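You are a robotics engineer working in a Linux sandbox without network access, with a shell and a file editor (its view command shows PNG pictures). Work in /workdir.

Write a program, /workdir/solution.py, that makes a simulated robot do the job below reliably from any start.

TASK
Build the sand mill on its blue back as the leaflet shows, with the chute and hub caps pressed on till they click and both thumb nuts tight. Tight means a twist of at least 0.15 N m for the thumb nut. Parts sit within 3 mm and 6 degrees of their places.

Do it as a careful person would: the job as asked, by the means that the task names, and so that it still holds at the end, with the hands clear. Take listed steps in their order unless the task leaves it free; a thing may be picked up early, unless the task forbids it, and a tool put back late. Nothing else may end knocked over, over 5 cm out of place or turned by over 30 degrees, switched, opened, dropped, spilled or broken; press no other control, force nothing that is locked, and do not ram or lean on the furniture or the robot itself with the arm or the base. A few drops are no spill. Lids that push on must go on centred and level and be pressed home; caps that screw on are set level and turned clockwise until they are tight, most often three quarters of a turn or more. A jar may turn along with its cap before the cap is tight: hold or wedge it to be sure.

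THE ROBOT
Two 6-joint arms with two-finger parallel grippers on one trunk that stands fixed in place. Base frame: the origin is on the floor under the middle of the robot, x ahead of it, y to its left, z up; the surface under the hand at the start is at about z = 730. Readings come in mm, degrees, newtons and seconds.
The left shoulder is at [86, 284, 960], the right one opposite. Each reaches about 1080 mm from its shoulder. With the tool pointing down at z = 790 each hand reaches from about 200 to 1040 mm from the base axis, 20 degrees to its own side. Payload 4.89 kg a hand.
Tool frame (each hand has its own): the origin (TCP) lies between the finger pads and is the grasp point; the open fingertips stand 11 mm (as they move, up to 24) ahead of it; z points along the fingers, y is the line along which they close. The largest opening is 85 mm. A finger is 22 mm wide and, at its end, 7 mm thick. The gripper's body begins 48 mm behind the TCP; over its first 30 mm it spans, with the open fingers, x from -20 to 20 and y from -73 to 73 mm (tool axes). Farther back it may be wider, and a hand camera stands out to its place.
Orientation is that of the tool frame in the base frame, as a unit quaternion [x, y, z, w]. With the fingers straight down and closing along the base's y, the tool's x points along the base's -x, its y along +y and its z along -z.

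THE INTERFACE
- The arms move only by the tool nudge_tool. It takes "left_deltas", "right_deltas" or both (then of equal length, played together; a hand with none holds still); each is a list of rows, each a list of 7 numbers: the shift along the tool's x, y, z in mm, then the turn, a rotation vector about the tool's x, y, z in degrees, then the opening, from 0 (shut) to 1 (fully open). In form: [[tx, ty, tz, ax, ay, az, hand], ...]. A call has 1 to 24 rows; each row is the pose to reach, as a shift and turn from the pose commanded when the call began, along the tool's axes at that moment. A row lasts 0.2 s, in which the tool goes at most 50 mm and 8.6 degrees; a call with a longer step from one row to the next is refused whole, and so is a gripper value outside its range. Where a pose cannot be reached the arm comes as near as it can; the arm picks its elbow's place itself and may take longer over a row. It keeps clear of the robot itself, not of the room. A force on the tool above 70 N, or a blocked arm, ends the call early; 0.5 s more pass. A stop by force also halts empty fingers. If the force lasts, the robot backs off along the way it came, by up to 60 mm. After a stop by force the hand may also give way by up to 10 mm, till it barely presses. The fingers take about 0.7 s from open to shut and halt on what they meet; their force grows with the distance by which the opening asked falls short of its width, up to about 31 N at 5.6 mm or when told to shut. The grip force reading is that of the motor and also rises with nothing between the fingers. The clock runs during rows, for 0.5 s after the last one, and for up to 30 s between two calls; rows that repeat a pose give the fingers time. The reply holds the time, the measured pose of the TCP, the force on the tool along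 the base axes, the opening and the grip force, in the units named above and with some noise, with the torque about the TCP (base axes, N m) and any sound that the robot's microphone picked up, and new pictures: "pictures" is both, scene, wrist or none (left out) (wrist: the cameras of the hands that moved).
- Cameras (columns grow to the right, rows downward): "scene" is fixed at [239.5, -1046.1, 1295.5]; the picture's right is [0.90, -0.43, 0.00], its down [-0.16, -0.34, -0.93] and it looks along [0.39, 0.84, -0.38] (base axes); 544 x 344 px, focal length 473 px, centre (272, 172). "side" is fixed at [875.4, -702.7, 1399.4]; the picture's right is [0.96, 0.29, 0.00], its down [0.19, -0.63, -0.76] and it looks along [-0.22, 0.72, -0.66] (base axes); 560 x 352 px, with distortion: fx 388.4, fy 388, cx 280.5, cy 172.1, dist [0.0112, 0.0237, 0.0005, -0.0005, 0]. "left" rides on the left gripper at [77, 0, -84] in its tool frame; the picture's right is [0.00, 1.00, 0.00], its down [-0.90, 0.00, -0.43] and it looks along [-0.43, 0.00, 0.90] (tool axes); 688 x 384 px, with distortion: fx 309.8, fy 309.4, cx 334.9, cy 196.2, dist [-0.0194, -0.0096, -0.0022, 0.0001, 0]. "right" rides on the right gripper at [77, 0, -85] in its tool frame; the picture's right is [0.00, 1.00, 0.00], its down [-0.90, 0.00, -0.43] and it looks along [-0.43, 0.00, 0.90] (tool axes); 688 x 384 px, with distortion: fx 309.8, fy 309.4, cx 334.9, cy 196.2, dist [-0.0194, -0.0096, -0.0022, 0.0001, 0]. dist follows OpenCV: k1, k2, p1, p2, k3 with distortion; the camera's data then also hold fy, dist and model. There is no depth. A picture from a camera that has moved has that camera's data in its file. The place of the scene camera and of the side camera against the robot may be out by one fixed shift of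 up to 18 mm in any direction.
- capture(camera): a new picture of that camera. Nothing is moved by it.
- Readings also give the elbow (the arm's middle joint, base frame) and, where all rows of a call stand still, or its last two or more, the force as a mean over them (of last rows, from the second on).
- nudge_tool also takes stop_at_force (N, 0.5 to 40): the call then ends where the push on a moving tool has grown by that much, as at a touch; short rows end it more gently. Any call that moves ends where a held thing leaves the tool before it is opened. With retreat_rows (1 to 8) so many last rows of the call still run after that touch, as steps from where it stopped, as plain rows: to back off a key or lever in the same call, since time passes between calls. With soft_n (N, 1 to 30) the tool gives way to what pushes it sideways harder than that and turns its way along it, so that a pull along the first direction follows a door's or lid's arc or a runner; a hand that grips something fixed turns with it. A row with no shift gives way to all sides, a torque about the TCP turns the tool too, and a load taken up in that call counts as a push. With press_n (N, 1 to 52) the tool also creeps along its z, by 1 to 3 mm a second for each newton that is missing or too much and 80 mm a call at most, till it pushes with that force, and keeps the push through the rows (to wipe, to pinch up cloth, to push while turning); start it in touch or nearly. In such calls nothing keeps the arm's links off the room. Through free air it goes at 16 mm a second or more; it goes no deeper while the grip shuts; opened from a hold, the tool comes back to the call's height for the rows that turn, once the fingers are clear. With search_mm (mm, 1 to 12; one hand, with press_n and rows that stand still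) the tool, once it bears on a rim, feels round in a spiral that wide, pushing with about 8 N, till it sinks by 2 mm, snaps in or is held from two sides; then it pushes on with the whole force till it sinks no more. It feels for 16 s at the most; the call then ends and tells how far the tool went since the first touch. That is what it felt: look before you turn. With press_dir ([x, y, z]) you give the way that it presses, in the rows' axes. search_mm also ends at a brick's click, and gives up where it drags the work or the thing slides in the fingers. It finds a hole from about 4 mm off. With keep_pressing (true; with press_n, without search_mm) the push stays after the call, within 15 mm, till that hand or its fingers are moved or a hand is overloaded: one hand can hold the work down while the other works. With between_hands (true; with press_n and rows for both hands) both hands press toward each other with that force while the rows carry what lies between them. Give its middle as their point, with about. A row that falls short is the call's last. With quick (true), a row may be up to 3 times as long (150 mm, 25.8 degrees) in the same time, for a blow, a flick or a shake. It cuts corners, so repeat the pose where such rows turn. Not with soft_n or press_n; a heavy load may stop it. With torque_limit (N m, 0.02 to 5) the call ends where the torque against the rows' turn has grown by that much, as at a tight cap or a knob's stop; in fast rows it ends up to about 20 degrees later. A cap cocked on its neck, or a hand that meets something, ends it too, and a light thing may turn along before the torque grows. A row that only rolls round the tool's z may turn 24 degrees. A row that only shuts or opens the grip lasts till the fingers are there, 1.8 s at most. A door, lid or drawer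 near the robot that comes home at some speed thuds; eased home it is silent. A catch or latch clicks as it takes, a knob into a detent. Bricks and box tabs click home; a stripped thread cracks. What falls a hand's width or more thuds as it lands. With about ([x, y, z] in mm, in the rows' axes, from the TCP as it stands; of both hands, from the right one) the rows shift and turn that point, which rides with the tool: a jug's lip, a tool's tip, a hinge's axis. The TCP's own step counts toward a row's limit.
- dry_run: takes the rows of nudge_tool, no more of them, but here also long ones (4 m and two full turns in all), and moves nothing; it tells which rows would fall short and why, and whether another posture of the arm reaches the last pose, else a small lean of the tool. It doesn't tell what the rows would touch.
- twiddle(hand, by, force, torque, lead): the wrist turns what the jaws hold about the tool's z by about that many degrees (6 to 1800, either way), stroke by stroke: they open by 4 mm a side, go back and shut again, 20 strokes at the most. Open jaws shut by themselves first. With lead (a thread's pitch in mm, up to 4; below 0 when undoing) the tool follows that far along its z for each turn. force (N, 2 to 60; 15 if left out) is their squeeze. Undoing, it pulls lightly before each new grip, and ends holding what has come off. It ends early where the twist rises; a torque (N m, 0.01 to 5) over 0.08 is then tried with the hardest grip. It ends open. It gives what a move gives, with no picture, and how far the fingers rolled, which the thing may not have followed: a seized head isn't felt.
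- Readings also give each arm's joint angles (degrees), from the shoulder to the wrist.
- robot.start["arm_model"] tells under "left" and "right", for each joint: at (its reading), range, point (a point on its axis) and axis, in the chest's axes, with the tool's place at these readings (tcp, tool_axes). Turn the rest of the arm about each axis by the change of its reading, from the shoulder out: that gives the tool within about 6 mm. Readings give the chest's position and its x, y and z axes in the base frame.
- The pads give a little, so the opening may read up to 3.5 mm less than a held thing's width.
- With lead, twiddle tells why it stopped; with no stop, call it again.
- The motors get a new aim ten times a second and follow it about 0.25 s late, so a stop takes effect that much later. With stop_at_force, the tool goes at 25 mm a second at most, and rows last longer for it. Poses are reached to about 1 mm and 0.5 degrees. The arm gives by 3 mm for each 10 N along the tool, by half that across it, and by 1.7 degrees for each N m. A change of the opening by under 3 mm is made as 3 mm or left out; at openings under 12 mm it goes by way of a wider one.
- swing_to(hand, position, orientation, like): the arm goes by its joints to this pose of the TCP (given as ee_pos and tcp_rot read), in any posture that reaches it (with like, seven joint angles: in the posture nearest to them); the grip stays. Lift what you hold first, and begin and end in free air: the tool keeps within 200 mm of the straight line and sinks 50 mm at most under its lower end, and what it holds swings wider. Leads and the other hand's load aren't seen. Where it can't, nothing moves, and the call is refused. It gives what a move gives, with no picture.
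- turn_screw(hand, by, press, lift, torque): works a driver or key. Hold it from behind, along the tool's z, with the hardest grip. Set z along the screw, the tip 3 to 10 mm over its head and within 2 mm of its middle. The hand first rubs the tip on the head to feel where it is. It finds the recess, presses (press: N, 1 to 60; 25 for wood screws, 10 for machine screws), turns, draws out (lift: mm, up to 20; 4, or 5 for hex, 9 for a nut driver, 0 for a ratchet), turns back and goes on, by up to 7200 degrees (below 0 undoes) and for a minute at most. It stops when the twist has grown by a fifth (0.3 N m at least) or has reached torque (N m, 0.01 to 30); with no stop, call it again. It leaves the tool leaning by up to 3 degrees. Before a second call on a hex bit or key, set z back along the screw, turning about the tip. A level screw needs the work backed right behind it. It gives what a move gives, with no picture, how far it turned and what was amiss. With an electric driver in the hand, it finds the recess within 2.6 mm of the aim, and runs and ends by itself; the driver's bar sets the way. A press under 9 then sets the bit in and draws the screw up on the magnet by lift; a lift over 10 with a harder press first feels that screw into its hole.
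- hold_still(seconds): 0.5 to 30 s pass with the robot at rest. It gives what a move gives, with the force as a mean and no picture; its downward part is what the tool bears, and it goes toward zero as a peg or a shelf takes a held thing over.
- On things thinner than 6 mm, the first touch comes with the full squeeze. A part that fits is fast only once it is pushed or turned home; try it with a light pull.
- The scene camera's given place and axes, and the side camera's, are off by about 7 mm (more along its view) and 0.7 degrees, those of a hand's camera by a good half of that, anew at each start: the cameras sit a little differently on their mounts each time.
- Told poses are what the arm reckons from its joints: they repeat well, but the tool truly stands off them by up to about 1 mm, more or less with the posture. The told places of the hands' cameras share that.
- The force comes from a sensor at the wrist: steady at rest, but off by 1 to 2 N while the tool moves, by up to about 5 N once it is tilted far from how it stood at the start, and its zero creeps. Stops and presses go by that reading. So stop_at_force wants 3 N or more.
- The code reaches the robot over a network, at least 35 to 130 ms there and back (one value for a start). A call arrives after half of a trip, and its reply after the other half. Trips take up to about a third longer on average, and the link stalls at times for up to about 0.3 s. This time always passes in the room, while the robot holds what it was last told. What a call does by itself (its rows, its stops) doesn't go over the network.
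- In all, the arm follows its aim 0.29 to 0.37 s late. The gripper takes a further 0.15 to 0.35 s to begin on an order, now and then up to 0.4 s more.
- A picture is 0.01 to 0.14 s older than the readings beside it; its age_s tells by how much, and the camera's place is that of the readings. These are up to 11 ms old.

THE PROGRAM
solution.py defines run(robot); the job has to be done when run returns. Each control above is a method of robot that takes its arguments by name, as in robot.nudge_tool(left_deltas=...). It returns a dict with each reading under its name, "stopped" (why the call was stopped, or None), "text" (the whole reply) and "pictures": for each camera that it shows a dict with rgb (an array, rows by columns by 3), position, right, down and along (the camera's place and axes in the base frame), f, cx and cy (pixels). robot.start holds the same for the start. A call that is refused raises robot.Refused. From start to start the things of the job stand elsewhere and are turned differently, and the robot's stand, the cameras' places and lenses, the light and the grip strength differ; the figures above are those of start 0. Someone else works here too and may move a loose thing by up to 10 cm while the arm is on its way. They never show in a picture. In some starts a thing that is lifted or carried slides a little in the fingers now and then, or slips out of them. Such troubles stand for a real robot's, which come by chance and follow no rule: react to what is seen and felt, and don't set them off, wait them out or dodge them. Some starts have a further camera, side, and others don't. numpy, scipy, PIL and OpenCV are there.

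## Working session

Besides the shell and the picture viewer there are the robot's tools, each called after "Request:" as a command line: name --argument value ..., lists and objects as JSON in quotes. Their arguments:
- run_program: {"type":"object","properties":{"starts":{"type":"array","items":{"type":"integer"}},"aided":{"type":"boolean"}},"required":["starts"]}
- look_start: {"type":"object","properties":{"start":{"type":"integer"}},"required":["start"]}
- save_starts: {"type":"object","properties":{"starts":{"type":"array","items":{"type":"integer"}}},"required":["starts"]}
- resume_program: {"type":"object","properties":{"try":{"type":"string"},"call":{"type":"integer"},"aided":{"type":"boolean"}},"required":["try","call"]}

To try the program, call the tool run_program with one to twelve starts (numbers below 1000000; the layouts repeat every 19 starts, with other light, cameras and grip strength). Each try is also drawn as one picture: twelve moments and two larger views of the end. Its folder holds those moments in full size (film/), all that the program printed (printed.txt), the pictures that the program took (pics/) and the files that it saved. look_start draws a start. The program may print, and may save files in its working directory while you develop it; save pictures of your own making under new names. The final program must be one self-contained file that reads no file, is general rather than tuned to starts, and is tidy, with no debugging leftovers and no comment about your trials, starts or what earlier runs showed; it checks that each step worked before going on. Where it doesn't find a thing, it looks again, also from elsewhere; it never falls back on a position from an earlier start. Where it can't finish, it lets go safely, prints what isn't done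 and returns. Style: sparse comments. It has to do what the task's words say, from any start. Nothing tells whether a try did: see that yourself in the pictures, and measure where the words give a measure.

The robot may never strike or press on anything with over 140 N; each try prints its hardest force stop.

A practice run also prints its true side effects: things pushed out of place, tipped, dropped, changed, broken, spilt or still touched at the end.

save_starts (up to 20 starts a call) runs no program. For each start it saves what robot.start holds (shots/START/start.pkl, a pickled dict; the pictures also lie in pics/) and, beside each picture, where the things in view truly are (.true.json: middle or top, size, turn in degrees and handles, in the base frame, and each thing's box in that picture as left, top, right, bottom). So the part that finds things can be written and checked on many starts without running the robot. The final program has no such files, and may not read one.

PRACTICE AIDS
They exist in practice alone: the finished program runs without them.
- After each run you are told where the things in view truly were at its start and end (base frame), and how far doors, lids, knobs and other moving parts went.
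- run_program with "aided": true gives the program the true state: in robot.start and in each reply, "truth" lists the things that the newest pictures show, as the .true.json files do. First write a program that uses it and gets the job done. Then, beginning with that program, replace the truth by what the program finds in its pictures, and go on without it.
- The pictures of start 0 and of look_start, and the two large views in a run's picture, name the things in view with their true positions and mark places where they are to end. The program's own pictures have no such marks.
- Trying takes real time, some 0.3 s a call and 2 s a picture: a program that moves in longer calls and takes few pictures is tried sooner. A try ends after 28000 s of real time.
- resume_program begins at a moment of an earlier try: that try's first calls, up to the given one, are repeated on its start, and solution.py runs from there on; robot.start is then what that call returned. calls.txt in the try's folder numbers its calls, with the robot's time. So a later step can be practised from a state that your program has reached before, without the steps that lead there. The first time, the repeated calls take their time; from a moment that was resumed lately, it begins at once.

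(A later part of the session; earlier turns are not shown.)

```bash
cd /workdir && ls && wc -l src/*.py
```

```text
__pycache__
dim.pkl
old
pics
q0l.npy
q0r.npy
runs
shots
solution.py
src
start0
tab.txt
tools
v
   230 src/10_geom.py
   200 src/20_parts.py
   183 src/30_fit.py
   414 src/35_find.py
   230 src/50_arm.py
   232 src/60_bench.py
   251 src/70_plan.py
   756 src/80_job.py
  2496 total
```

```bash
cd /workdir && ls runs | tail -12 && for r in runs/028_*; do echo == $r; tail -n 25 $r/dev.txt | cut -c1-220; done; cat /tmp/t.py
```

```text
026_start209
026_start210
026_start215
026_start216
027_start211
027_start212
027_start215
027_start218
028_start215
028_start218
028_start89
028_start90
== runs/028_start215
[40 t91 r137] put_aside cap[713.8 463.  734.    1. ] ([713.8 463.  734.    0. ] [713.8 463.  734.   15. ] [713.8 463.  734.   30. ] [713.8 463.  734.   45. ])
[40 t91 r137]   plan l cap 1.9 lean 0 head 67/66 goal lean 0 w21.6 0.2s
[40 t91 r137]  inspect l cap[713.8 463.  734.    1. ] [713.8 463.  763.3 -63.4]
[43 t96 r142]     ~true p18 hub cap [663.0, 472.0, 745.0] yaw -113.0 tilt 83 [730.0, 760.0]
[43 t96 r142]    fit check p18 cap [-0.9 -0.2  0.   0.   0.  -0. ] s0.16 l0.00 
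[43 t96 r142]   lose cap[713.8 463.  734.    1. ]
[43 t96 r142]    gone cap[713.8 463.  734.    1. ]
[43 t96 r142]    missing [('cap', 'purple')]
[43 t96 r142]   = False
[43 t96 r142]  = True
[43 t96 r142] True
[45 t99 r145]  plan l cap 3.0 lean 0 head -75/-7 goal lean 0 w21.6 0.3s
[45 t99 r145] TEST nut[ 674.2 -219.4  734.    16.1]
[45 t99 r145] drag nut[ 674.2 -219.4  734.    16.1]
[45 t99 r146]  inspect r nut[ 674.2 -219.4  734.    16.1] [ 676.2 -219.2  773.5    0. ]
[48 t105 r153]    missing [('cap', 'purple')]
[48 t105 r153]    fit shows p20 nut [ 0.3 -0.1  0.   0.   0.  -0. ] s0.84 l0.85 
[48 t105 r153]   = True
[48 t105 r153]  bear_down r [ 676.5 -219.1  773.5    0. ] 4
[53 t115 r166]    press 4 0 -> z772.5 j6 -12.1 F[-0.7  0.1  3.7] Tz -0.01 w0.0 
[53 t115 r166]   = True
[56 t119 r175]  = True
[56 t119 r175] dragged True nut[ 689.4 -217.4  734.    16.1]
[59 t122 r179] recover True
[63 t128 r183] PRINT END 15 left; t 128 real 183
== runs/028_start218
[42 t96 r145]  = True
[42 t96 r145] dragged True cap[669.1 471.2 734.   26.5]
[42 t96 r145] put_aside cap[669.1 471.2 734.   26.5] ([669.1 471.2 734.    0. ] [669.1 471.2 734.   15. ] [669.1 471.2 734.   30. ] [669.1 471.2 734.   45. ])
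[42 t96 r146]   plan l cap 3.2 lean 0 head 87/-90 goal lean 0 w21.6 0.4s
[42 t96 r146]  inspect l cap[669.1 471.2 734.   26.5] [669.1 471.2 763.3 -93.6]
[45 t99 r150]    moved cap[659.5 481.5 734.   97.7] [-9.6 10.3  0. ]
[45 t99 r150]    fit shows p19 cap [-0.  -0.   0.   0.   0.   0.2] s0.94 l0.83 
[45 t99 r150]   = True
[45 t99 r156]   plan r cap inf None 3.2s
[45 t99 r156]  = True
[45 t99 r156] True
[47 t109 r166]  plan l cap 0.0 lean 0 head 1/-1 goal lean 0 w21.6 0.1s
[47 t109 r166]  plan l cap 0.7 lean 0 head -46/4 goal lean 0 w21.6 0.1s
[47 t109 r166] TEST nut[ 645.9 -306.5  734.     3.3]
[47 t109 r166] drag nut[ 645.9 -306.5  734.     3.3]
[47 t109 r166]  inspect r nut[ 645.9 -306.5  734.     3.3] [ 647.7 -305.7  773.5    0. ]
[50 t114 r172]    fit shows p21 nut [-1.  -0.1  0.   0.   0.   0. ] s0.72 l0.83 
[50 t114 r172]   = True
[50 t114 r172]  bear_down r [ 646.8 -306.4  773.5    0. ] 4
[55 t125 r186]    press 4 0 -> z772.8 j6 -12.8 F[-0.7  0.1  3.8] Tz -0.03 w0.0 
[55 t125 r186]   = True
[58 t129 r193]  = True
[58 t129 r193] dragged True nut[ 659.7 -304.7  734.     3.3]
[61 t132 r196] recover True
[65 t137 r200] PRINT END 15 left; t 137 real 200
== runs/028_start89
[44 t113 r170]   plan l cap 2.2 lean 0 head 80/-48 goal lean 0 w21.6 0.5s
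[44 t113 r170]  inspect l cap[909.  164.9 734.   -7.1] [909.  164.9 763.3 -71.6]
[47 t118 r177]    fit check p20 cap [ 0.5 -0.5  0.   0.   0.   0. ] s0.14 l0.01 
[47 t118 r177]   lose cap[909.  164.9 734.   -7.1]
[47 t118 r177]    gone cap[909.  164.9 734.   -7.1]
[47 t118 r177]    missing [('cap', 'purple')]
[47 t118 r177]   = False
[47 t118 r177]  = True
[47 t118 r177] True
[49 t121 r191]  plan r cap 10.3 lean 20 head 0/-5 goal lean 20 w21.6 11.4s
[49 t121 r201]  plan l cap inf None 10.0s
[49 t121 r201] TEST nut[ 770.4 -386.7  734.    -6.4]
[49 t121 r201] drag nut[ 770.4 -386.7  734.    -6.4]
[49 t121 r201]  inspect r nut[ 770.4 -386.7  734.    -6.4] [ 772.3 -385.9  773.5    0. ]
[52 t149 r216]    moved bar[ 876.9 -248.3  742.   -88.8] [-0.8  2.3  0. ]
[52 t149 r216]    missing [('cap', 'purple')]
[52 t149 r216]    fit shows p22 nut [-0.2  0.8  0.   0.   0.   0. ] s0.70 l0.84 
[52 t149 r216]   = True
[52 t149 r216]  bear_down r [ 772.3 -385.6  773.5    0. ] 4
[57 t159 r225]    press 4 0 -> z772.9 j6 -10.9 F[-0.7 -0.2  3.8] Tz 0.03 w0.0 
[57 t159 r225]   = True
[60 t163 r231]  = True
[60 t163 r231] dragged True nut[ 785.2 -383.9  734.    -6.4]
[63 t166 r234] recover True
[67 t172 r237] PRINT END 15 left; t 172 real 237
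== runs/028_start90
[37 t91 r139]   = True
[40 t96 r148]  = True
[40 t96 r148] dragged True cap[845.2 159.7 734.   21.4]
[40 t96 r148] put_aside cap[845.2 159.7 734.   21.4] ([845.2 159.7 734.    0. ] [845.2 159.7 734.   15. ] [845.2 159.7 734.   30. ] [845.2 159.7 734.   45. ])
[40 t96 r149]   plan l cap 1.8 lean 0 head -60/-67 goal lean 0 w21.6 0.3s
[40 t96 r149]  inspect l cap[845.2 159.7 734.   21.4] [ 845.2  159.7  763.3 -156. ]
[43 t100 r153]    moved cap[841.5 143.1 734.   78.4] [ -3.7 -16.6   0. ]
[43 t100 r153]    fit shows p18 cap [ 0.1  0.1  0.   0.   0.  -0. ] s0.49 l0.76 
[43 t100 r153]   = True
[43 t100 r158]   plan l cap inf None 4.2s
[43 t100 r162]   plan r cap inf None 4.0s
[43 t100 r162]  = True
[43 t100 r162] True
[45 t111 r169] TEST nut[ 716.6 -383.9  734.     9.7]
[45 t111 r169] drag nut[ 716.6 -383.9  734.     9.7]
[45 t111 r170]  inspect r nut[ 716.6 -383.9  734.     9.7] [ 718.5 -383.6  773.5    0. ]
[48 t118 r176]    fit shows p20 nut [0.  0.2 0.  0.  0.  0. ] s0.81 l0.85 
[48 t118 r176]   = True
[48 t118 r177]  bear_down r [ 718.5 -383.5  773.5    0. ] 4
[53 t128 r189]    press 4 0 -> z772.4 j6 -11.7 F[-1.4  0.1  3.9] Tz 0.0 w0.0 
[53 t128 r189]   = True
[56 t133 r197]  = True
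[56 t133 r197] dragged True nut[ 731.4 -381.8  734.     9.7]
[59 t136 r200] recover True
[63 t142 r204] PRINT END 15 left; t 142 real 204

def build(self):
    for s in self.bench.loose('stand'): pass
    for cap in list(self.bench.loose('cap')):
        if not self.choose([cap],spun(self.back.pose@shift(0,0,BAR_TOP),'cap')):
            say('TEST',brief(cap)); r=self.drag(cap); say('dragged',r,brief(cap))
            goals=[shift(*cap.pose[:3,3])@turn(z=y) for y in range(0,360,15)]
            say(self.put_aside(cap,goals)); self.view(self.nearest(cap.centre),cap.centre,250)
    for nut in self.bench.loose('nut')[:1]:
        say('TEST',brief(nut)); r=self.drag(nut); say('dragged',r,brief(nut)); self.view(self.nearest(nut.centre),nut.centre,250)
Job.build=build
Job.place_back=lambda s:None
```

```bash
cd /workdir && cat src/20_parts.py src/50_arm.py
```

```text
# The kit. Each part's frame is at its underside and is turned like the back's when it is built in.

POSTS = [(-31, 88), (-31, -106)]
PINS = [(31, 88), (31, -106)]
BOSSES = [(12, 38), (-14, -14), (12, -66)]
PEG = (-36, 44)
PLATE, BOSS_TOP, PEG_TOP, PIN_TOP, POST_TOP, SLEEVE_TOP, AXLE_TOP = 5, 13, 17, 35, 64, 46, 57
BAR_THICK, COLLAR, TRAY_FLOOR, SOCKET_TOP, SOCKET_PITCH, RAILS = 5.3, 11.6, 4, 11.6, 50, 8
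BAR_TOP = SLEEVE_TOP + BAR_THICK
PITCH = 1.
KNOTS = [POSTS[0], *BOSSES, POSTS[1]]


def back_shape():
    corner = np.array([38.35, 107.7]) + 12 * ring(7, -4, 97)
    outline = [(-59.9, -120), (59.9, -120), *corner, *(corner * [-1, 1])[::-1]]
    return Shape([Prism(outline, .8, PLATE), box(-39.6, -32.4, 40.3, 47.5, PLATE, PEG_TOP)]
                 + [cylinder(x, y, 7.6, PLATE, BOSS_TOP, bore=3.05) for x, y in BOSSES]
                 + [cylinder(x, y, 2.85, PLATE, PIN_TOP - 2, 'bs') for x, y in PINS]
                 + [cylinder(x, y, 2.85, PLATE, POST_TOP - 2, 'bs') for x, y in POSTS])


def wheel_shape():
    solids = [cylinder(0, 0, 25.9, 0, 2.5, bore=3.3), cylinder(0, 0, 6.9, 2.5, 29.7, 't', 3.3)]
    for angle in range(0, 360, 60):
        a, b, c, d = carry(turn(z=angle), [(6, 0, 0), (19.1, 0, 0), (18.5, -.2, 0), (24.3, 4.8, 0)])[:, :2]
        solids += [beam(a, b, 2.3, 2.5, 27.6, 'tb'), beam(c, d, 2.3, 2.5, 27.6)]
    return Shape(solids)


def bar_shape():
    solids = [cylinder(x, y, 11.9, 0, BAR_THICK + .1, bore=3.9) for x, y in POSTS]
    for x, y in BOSSES:
        solids += [cylinder(x, y, 12, 0, BAR_THICK), cylinder(x, y, 6.3, BAR_THICK, COLLAR, bore=3.95)]
    for a, b in zip(KNOTS, KNOTS[1:]):
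        solids += [beam(a, b, 14.9, 0, BAR_THICK, 'tb'), beam(a, b, 11.8, BAR_THICK, 10.5, trim=17.2)]
    return Shape(solids)


def tray_outline(radius):
    middles = [(116.5, 126.5), (-116.5, 126.5), (-116.5, -126.5), (116.5, -126.5)]
    return np.vstack([m + radius * ring(3, 90 * i - 22.5, 90 * i + 112.5) for i, m in enumerate(middles)])


SLEEVES = [cylinder(x, 0, 6.9, 0, 40.6, bore=3.5) for x in (-31, 31)]
SHAPES = {
    'back': back_shape(),
    'axle': Shape([cylinder(0, 0, 2.85, 1.1, 50.4, 'bs'), cylinder(0, 0, 1.75, 0, 51.5, 't')], 1),
    'socket': Shape([cylinder(0, 0, 8.8, 0, SOCKET_TOP)]),
    'stand': Shape([cylinder(0, 0, 8.8, 0, SOCKET_TOP), cylinder(0, 0, 2.85, SOCKET_TOP, 51.5, 'ts')]),
    'tray': Shape([Prism(tray_outline(13), 0, 14, 'tb'), Prism(tray_outline(8.5), 0, 14, '')], 2.5),
    'rails': Shape([box(-48, 28.5, y - 5, y + 5, 0, RAILS) for y in (-69, 51)], 2.5),
    'leaflet': Shape([box(-1, 1, -210, 210, 0, 297)], 6),
    'chute': Shape([box(-7.8, 7.8, -7.8, 7.8, 0, 33.7), beam((5.25, -6.4), (13, -23.7), 2.7, 0, 33.7)], 1.2),
    'wheel': wheel_shape(),
    'hopper': Shape([Prism([(-8, -16), (8, -16), (35.9, 33.9), (-35.9, 33.9)], 0, 40.6),
                     box(-26, 26, -2, 2, 0, 40.6, 'tb'), *SLEEVES]),
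    'foot': Shape([box(-55.7, 55.7, -13.9, -9.2, 0, 40.5), *SLEEVES,
                   *[box(x - 3, x + 3, -11, -5, 0, 40.5, 'tb') for x in (-31, 31)]]),
    'bar': bar_shape(),
    'nut': Shape([cylinder(0, 0, 12.1, 5, 14.9, 't', 3), cylinder(0, 0, 12.3, 4, 13, 'bs'),
                  cylinder(0, 0, 8, 0, 4, 'bs', 3)], 1.2),
    'cap': Shape([cylinder(0, 0, 10.9, 0, 10.5), cylinder(0, 0, 8, 0, 7, '', 6.9)], 1.2),
}
PERIOD = {'tray': 180, 'wheel': 60, 'nut': 15, 'cap': 15, 'axle': 15}
# The parts that are the same either way up.
FLIPS = {kind: shift(z=SHAPES[kind].high[2]) @ turn(y=180) for kind in ('axle', 'hopper', 'foot')}
# How to set a tumbled part down, the best way first: upright, aslant so that it tips upright, or on a handier side.
RESTS = {'axle': [turn(y=90)], 'bar': [turn()], 'chute': [turn(), turn(y=-90), turn(x=-90)],
         'cap': [turn(), turn(y=25), turn(y=90)], 'nut': [turn(), turn(y=20), turn(y=90)],
         'wheel': [turn(y=tilt) @ turn(z=-101.2) for tilt in (0, 30, 98)],
         'hopper': [turn(), turn(x=-90), turn(y=-90)], 'foot': [turn(), turn(x=90), turn(y=60) @ turn(x=90)]}
STEPS = ([('axle', None, shift(*boss, PLATE)) for boss in BOSSES]
         + [('chute', 'pink', shift(*PEG, PLATE))]
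         + [('wheel', colour, shift(*boss, BOSS_TOP)) for colour, boss in zip(('red', 'yellow', 'green'), BOSSES)]
         + [('hopper', 'orange', shift(0, POSTS[0][1], PLATE)), ('foot', 'teal', shift(0, POSTS[1][1], PLATE)),
            ('bar', 'white', shift(z=SLEEVE_TOP))]
         + [('nut', 'yellow', shift(*post, BAR_TOP)) for post in POSTS]
         + [('cap', 'purple', shift(*boss, BAR_TOP)) for boss in BOSSES])

# How high over its seat each part first meets what it goes on.
ENTRY = {'axle': BOSS_TOP - PLATE, 'chute': PEG_TOP - PLATE, 'wheel': AXLE_TOP - BOSS_TOP, 'hopper': POST_TOP - PLATE,
         'foot': POST_TOP - PLATE, 'bar': POST_TOP - SLEEVE_TOP, 'nut': POST_TOP - BAR_TOP, 'cap': COLLAR - BAR_THICK}
# How high over its seat a part may stand once it has gone on, before it is pressed or screwed down.
STANDOFF = {'chute': 4, 'nut': 9, 'cap': 4}
CLICKING = ('chute', 'cap')
# The parts that are too low to be gripped over a tray's rim.
SQUAT = ('nut', 'cap')
# How far a part may sit off its seat: three shifts, three turns.
PLAY = {'axle': (.2, .2, .3, .5, .5, 0), 'chute': (.3, .3, .5, .5, .5, 1), 'hopper': (.4, .4, .3, .3, .3, .5),
        'foot': (.4, .4, .3, .3, .3, .5), 'bar': (.6, .6, 1, .3, 2, .4), 'nut': (.3, .3, 2, 0, 0, 0),
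        'cap': (.7, .7, 1, 0, 0, 0)}


class Thing(Body):
    """`home` is where it was taken from, `grip` its likely pose in the hand, `seat` its pose on the back.

    A `tumbled` part does not stand upright on a floor; a `perched` one has to be set down before it is built in."""

    def __init__(self, kind, colour, pose=np.eye(4)):
        super().__init__(SHAPES[kind], pose)
        self.kind, self.colour = kind, colour
        self.home = self.grip = self.seat = self.goal = self.hold = self.taker = None
        self.tumbled = self.perched = False


# The hand.

DOWN = turn(y=180)


def fingertip(opening):
    """How far the fingertips stand ahead of the TCP."""
    return np.sqrt(57.15 ** 2 - (opening / 2 - 5.4) ** 2) - 32.3


def fingers(opening):
    tip, solids = fingertip(opening), []
    for half, inner, outer, start, end in ((11.2, 0, 7.5, 0, 38), (9, 7, 14, 9, 45), (13, 0, 16, 37, 60),
                                           (18, 10, 32, 43, 80)):
        for side in (1, -1):
            y = sorted((side * (opening / 2 + inner), side * (opening / 2 + outer)))
            solids.append(box(-half, half, *y, tip - end, tip - start, ''))
    return Shape(solids, 20)


@functools.lru_cache(None)
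def whole_hand(opening):
    return Shape(fingers(opening).solids + [box(-20, 20, -73, 73, -78, -48, ''), box(-45, 45, -45, 45, -240, -78, ''),
                                            box(45, 105, -25, 25, -115, -58, '')], 20)


# The hand's corners, and a ring that takes in the wrist however it is rolled.
HAND = np.vstack([whole_hand(30).corners, at_height(160 * ring(8), -242)])


class Hold:
    """How a part is gripped: its width, the opening to come with, and places (x, y, z, yaw) for the fingertips."""

    def __init__(self, width, opening, places):
        self.width, self.opening, self.places = width, opening, places
        self.least = max(width - 4, width / 3)


@functools.lru_cache(None)
def grips(kind):
    """The tool's poses on a part, each with a cost for lying off the best place."""
    hold, found = HOLDS[kind], []
    leans, shorts = (0, 10, -10, 20, -20, 30, -30, 45, -45, 60, -60), (0,) if kind == 'cap' else (0, 2)
    for place, lean, aside, short in itertools.product(hold.places, leans, (0, 4, -4), shorts):
        pose = flat(*place) @ shift(z=5) @ turn(y=lean) @ DOWN @ shift(aside, 0, 5 - short - fingertip(hold.width))
        if whole_hand(hold.opening).gap(carry(inv(pose), SHAPES[kind].skin[::3])).min() > 1:
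            found.append((abs(aside) + 2 * short, pose))
    return found


def round_places(x, y, z, step=15, first=0):
    return [(x, y, z, yaw) for yaw in np.arange(first, first + 360, step)]


def rib_places():
    for a, b in np.array([KNOTS[1:3], KNOTS[2:4]]):
        yield from round_places(*(a + b) / 2, 0, 180, bearing(b - a))


HOLDS = {
    'back': Hold(15.5, 32, round_places(*BOSSES[1], PLATE + 1.5, 30)),
    'axle': Hold(6, 22, round_places(0, 0, 30)),
    'chute': Hold(16, 30, round_places(0, 4, 16, 180, 90)),
    'wheel': Hold(51, 63, round_places(0, 0, 12, 60, 101.2)),
    'hopper': Hold(76, 85, round_places(0, 0, 20, 180, 90)),
    'foot': Hold(4.8, 20, round_places(0, -11.55, 22, 180)),
    'bar': Hold(14.8, 30, list(rib_places())),
    'nut': Hold(25.5, 38, round_places(0, 0, 3, 5)),
    'cap': Hold(21.6, 31, round_places(0, 0, 4.7, 5)),
}


def across(width, x, y, yaw, heights):
    return Hold(width, min(width + 12, 85), [flat(x, y, z, yaw) for z in heights])


def endwise(height, *spots):
    return Hold(height, height + 12, [shift(x, y, height / 2) @ turn(x=90) for x, y in spots])


# Holds for tumbled parts. Their places are frames that have to lie between the pads, which shut along y.
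SPARE_HOLDS = {
    'axle': [across(6, 0, 0, 0, (26, 36, 46))],
    'chute': [endwise(33.7, (0, -6), (6, 0), (-6, 0))]
    + [across(*hold, (5, 17, 29)) for hold in ((16, 0, 2, 90), (16, -3, 0, 0), (32, 5, -8.2, 0), (2.7, 11, -19, 114))],
    'wheel': [across(51, 0, 0, 101.2, (8, 20))],
    'hopper': [endwise(40.6, (0, 0), (22, 10)), across(76, 0, 0, 90, (6, 20, 34))],
    'foot': [endwise(40.6, *[(x, -11.5) for x in (0, 18, -18, 40, -40)])]
    + [across(*hold, (6, 20, 34)) for hold in ((76, 0, 0, 90), (13.8, 31, 0, 90), (4.8, 0, -11.55, 0))],
    'bar': [across(14.8, x, y, yaw, (3,)) for x, y, _, yaw in HOLDS['bar'].places[::2]],
    'nut': [across(25.5, 0, 0, 0, (9,))],
    'cap': [across(21.6, 0, 0, 0, (4.5,))],
}

# Moving.

OVERHEAD = TABLE + 85
LINK = 60  # the radius of the arm's links
GIVE = .52  # mm that the arm yields for each newton


class Chain:
    """An arm's kinematics, from the model that the robot gives."""

    def __init__(self, model, chest):
        self.real = [i for i, axis in enumerate(model['axis']) if any(axis)]
        self.zero = np.array(model['at'])[self.real]
        self.range = np.array(model['range'])[self.real]
        self.points = carry(chest, np.array(model['point'])[self.real])
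        self.axes = unit(np.array(model['axis'])[self.real] @ chest[:3, :3].T)
        self.tool = chest @ frame(model['tcp'], Rotation.from_matrix(np.array(model['tool_axes']).T).as_matrix())
        self.base = self.points[0]

    def forward(self, q):
        """The tool's pose, and each joint's place and axis."""
        turns = Rotation.from_rotvec(self.axes * (q - self.zero)[:, None], degrees=True).as_matrix()
        T, points, axes = np.eye(4), [], []
        for R, point, axis in zip(turns, self.points, self.axes):
            points.append(T[:3, :3] @ point + T[:3, 3])
            axes.append(T[:3, :3] @ axis)
            T = T @ frame(point - R @ point, R)
        return T @ self.tool, np.array(points), np.array(axes)

    def solve(self, goal, seed=None):
        """Joint angles for a pose in the arm's usual posture, or None."""
        q = (self.zero if seed is None else seed).copy()
        for _ in range(40):
            T, points, axes = self.forward(q)
            sense = np.sign(axes[-1] @ T[:3, 2])
            E = T[:3, :3].T @ goal[:3, :3]
            roll = np.degrees(np.arctan2(E[1, 0] - E[0, 1], E[0, 0] + E[1, 1]))
            if abs(roll) > 20:
                q[-1] += sense * roll
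                continue
            error = np.r_[goal[:3, 3] - T[:3, 3], 300 * T[:3, :3] @ Rotation.from_matrix(E).as_rotvec()]
            if norm(error) < .5:
                q[-1] = wrap(q[-1])
                return q if ((q > self.range[:, 0] + 3) & (q < self.range[:, 1] - 3)).all() else None
            J = np.r_[np.cross(axes, T[:3, 3] - points).T, 300 * axes.T]
            step = np.degrees(np.linalg.solve(J.T @ J + 30 * np.eye(len(q)), J.T @ error))
            if abs(step).max() < .02:
                break
            q += step / max(1, abs(step).max() / 25)
            q[2] = max(q[2], 3)
        return None


class Arm:
    def __init__(self, link, hand):
        self.link, self.hand = link, hand
        start = link.reply
        chest = frame(start['chest position'], np.array(start['chest axes']).T)
        self.chain = Chain(start['arm_model'][hand], chest)
        self.order = 1.
        self.mount = inv(self.pose) @ Picture(start['pictures'][hand]).told
        self.sense = np.sign(self.chain.axes[-1] @ self.chain.tool[:3, 2])
        self.aim, self.evidence, self.sunk = self.pose, 1, 0.
        self.held, self.calibrated, self.station = None, False, self.pose

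    def reading(self, name):
        return self.link.reply[f'{self.hand}_{name}']

    @property
    def pose(self):
        return frame(self.reading('ee_pos'), Rotation.from_quat(self.reading('tcp_rot')).as_matrix())

    @property
    def opening(self):
        return self.reading('gripper_width')

    @property
    def joints(self):
        return np.array(self.reading('joint angles'))[self.chain.real]

    @property
    def wrist(self):
        """The last joint's angle, counted round the tool's z."""
        return self.sense * self.joints[-1]

    @property
    def force(self):
        return np.array(self.link.reply.get(f'{self.hand}_mean force', self.reading('contact_force')))

    @property
    def twist(self):
        return self.reading('torque')[2]

    @property
    def load(self):
        """Corners of the hand and of what it holds, in the tool frame."""
        held = [carry(self.held.pose, self.held.shape.corners)] if self.held else []
        return np.vstack([HAND, *held])

    def holds(self, hold):
        return hold.least < self.opening < hold.width + 2

    def play(self, poses, **options):
        steps = [inv(self.aim) @ pose for pose in poses]
        rows = [[*map(float, untwist(step)), float(self.order)] for step in steps]
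        reply = self.link.call('nudge_tool', **{f'{self.hand}_deltas': rows}, **options)
        self.track(poses[-1], reply['stopped'])
        return reply['stopped']

    def track(self, goal, lost):
        """Keeps an estimate of the commanded pose, round which the measured one scatters."""
        way, error = norm(untwist(inv(self.aim) @ goal)), untwist(inv(goal) @ self.pose)
        if lost or norm(error[:3]) > 1.6 or norm(error[3:]) > .9:
            self.aim, self.evidence = self.pose, 1
        elif way > .5:
            self.evidence = 1 + 1 / (1 / self.evidence + (way / 150) ** 2)
            self.aim = goal @ twist(error / self.evidence)
        else:
            self.aim = goal

    def line(self, start, goal, stride=35.):
        """Poses along a straight way, with the wrist rolling in the sense that its joint allows."""
        q = self.chain.solve(goal, self.joints)
        roll = 0. if q is None else self.sense * (q[-1] - self.joints[-1])
        rest = untwist(inv(start) @ goal @ turn(z=-roll))
        n = int(max(norm(rest[:3]) / stride, (norm(rest[3:]) + abs(roll)) / 8)) + 1
        return [start @ twist(rest * i / n) @ turn(z=roll * i / n) for i in range(1, n + 1)]

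    def follow(self, poses, rest=1, **options):
        """Goes through the poses; returns why it was stopped, or None."""
        while len(poses) + rest > 24:
            batch, poses = poses[:18], poses[18:]
            stopped = self.play(batch, **options)
            if stopped:
                return stopped
        return self.play(poses + poses[-1:] * rest, **options)

    def move(self, goal, stride=35., **options):
        return self.follow(self.line(self.aim, goal, stride), **options)

    def rise(self, height, stride=10.):
        return self.move(shift(z=height) @ self.aim, stride)

    def roll(self, angle, step=23.5, **options):
        n = int(abs(angle) / step) + 1
        return self.follow([self.aim @ turn(z=angle * i / n) for i in range(1, n + 1)], **options)

    def press(self, force, angle=0., step=23.5, rest=4, **options):
        """Pushes straight down; the commanded pose then lies deeper than the tool, by the arm's give."""
        before, wrist = self.aim, self.wrist
        stopped = self.roll(angle, step, rest=rest, press_n=force, press_dir=list(-before[2, :3]), **options)
        self.sunk = GIVE * max(self.force[2], 0)
        rolled = self.wrist - wrist if stopped else angle
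        self.aim = shift(z=self.pose[2, 3] - self.sunk - before[2, 3]) @ before @ turn(z=rolled)
        return stopped

    def ease(self):
        if self.sunk:
            self.rise(self.sunk, 4)
        self.sunk = 0.

    def touch_down(self):
        self.press(3)
        self.ease()

    def preset(self, opening):
        """Sets the opening that the fingers take on during the next move."""
        self.order = float(np.clip(opening / 85, 0, 1))

    def grip(self, opening):
        self.preset(opening)
        self.play([self.aim] * 3)

    def look(self):
        picture = Picture(self.link.capture(self.hand), self.hand, self.pose, self.opening)
        picture.mount = self.mount
        picture.own = [Body(fingers(self.opening), np.eye(4), self.hand)]
        return picture

    def distance(self, point):
        return norm(point[..., :2] - self.chain.base[:2])

    def facing(self, point):
        return bearing(point[:2] - self.chain.base[:2])

    def reaches(self, pose, bend=16):
        """Whether the arm gets there with its elbow still bent that far."""
        q = self.chain.solve(pose) if self.distance(pose[:3, 3]) < 1100 else None
        return q is not None and q[2] > bend

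    def bulk(self, tool):
        """Balls (x, y, z, radius) that fill the arm and its hand at that pose."""
        _, joints, _ = self.chain.forward(self.chain.solve(tool))
        line = np.vstack([joints[2:5], carry(tool, [(0, 0, -242), (0, 0, -140)])])
        links = np.vstack([np.linspace(a, b, int(norm(b - a) / 30) + 2) for a, b in zip(line, line[1:])])
        hand = carry(tool, whole_hand(30).skin[::2])
        return np.r_[np.c_[links, np.full(len(links), LINK)], np.c_[hand, np.zeros(len(hand))]]

    def is_free(self, poses):
        """Whether the robot would go through the poses without falling short."""
        rows = [[*map(float, untwist(inv(self.aim) @ pose)), self.order] for pose in poses]
        return 'fall short' not in self.link.robot.dry_run(**{f'{self.hand}_deltas': rows})['text']

    def viewpoint(self, target, distance, heading=0, lean=0):
        """A pose with the target on the camera's axis; the hand leans out as far as it has to."""
        for more in range(0, 41, 8):
            T = turn(z=self.facing(target)) @ turn(y=-lean - more) @ turn(z=heading) @ DOWN
            camera = T @ self.mount
            far = max(distance, (OVERHEAD + 30 - target[2] + camera[2, 3]) / -camera[2, 2])
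            T[:3, 3] = target - carry(camera, [0, 0, far])
            if self.reaches(T, 25):
                return T
        return None


class Link:
    """The robot, its newest readings and the sounds that it has heard."""

    def __init__(self, robot):
        self.robot, self.reply, self.heard = robot, robot.start, ''

    def call(self, name, **arguments):
        self.reply = getattr(self.robot, name)(**arguments)
        self.heard += str(self.reply.get('heard') or '')
        return self.reply

    def capture(self, camera):
        self.reply = {**self.reply, **self.robot.capture(camera=camera)}
        return self.reply['pictures'][camera]
```

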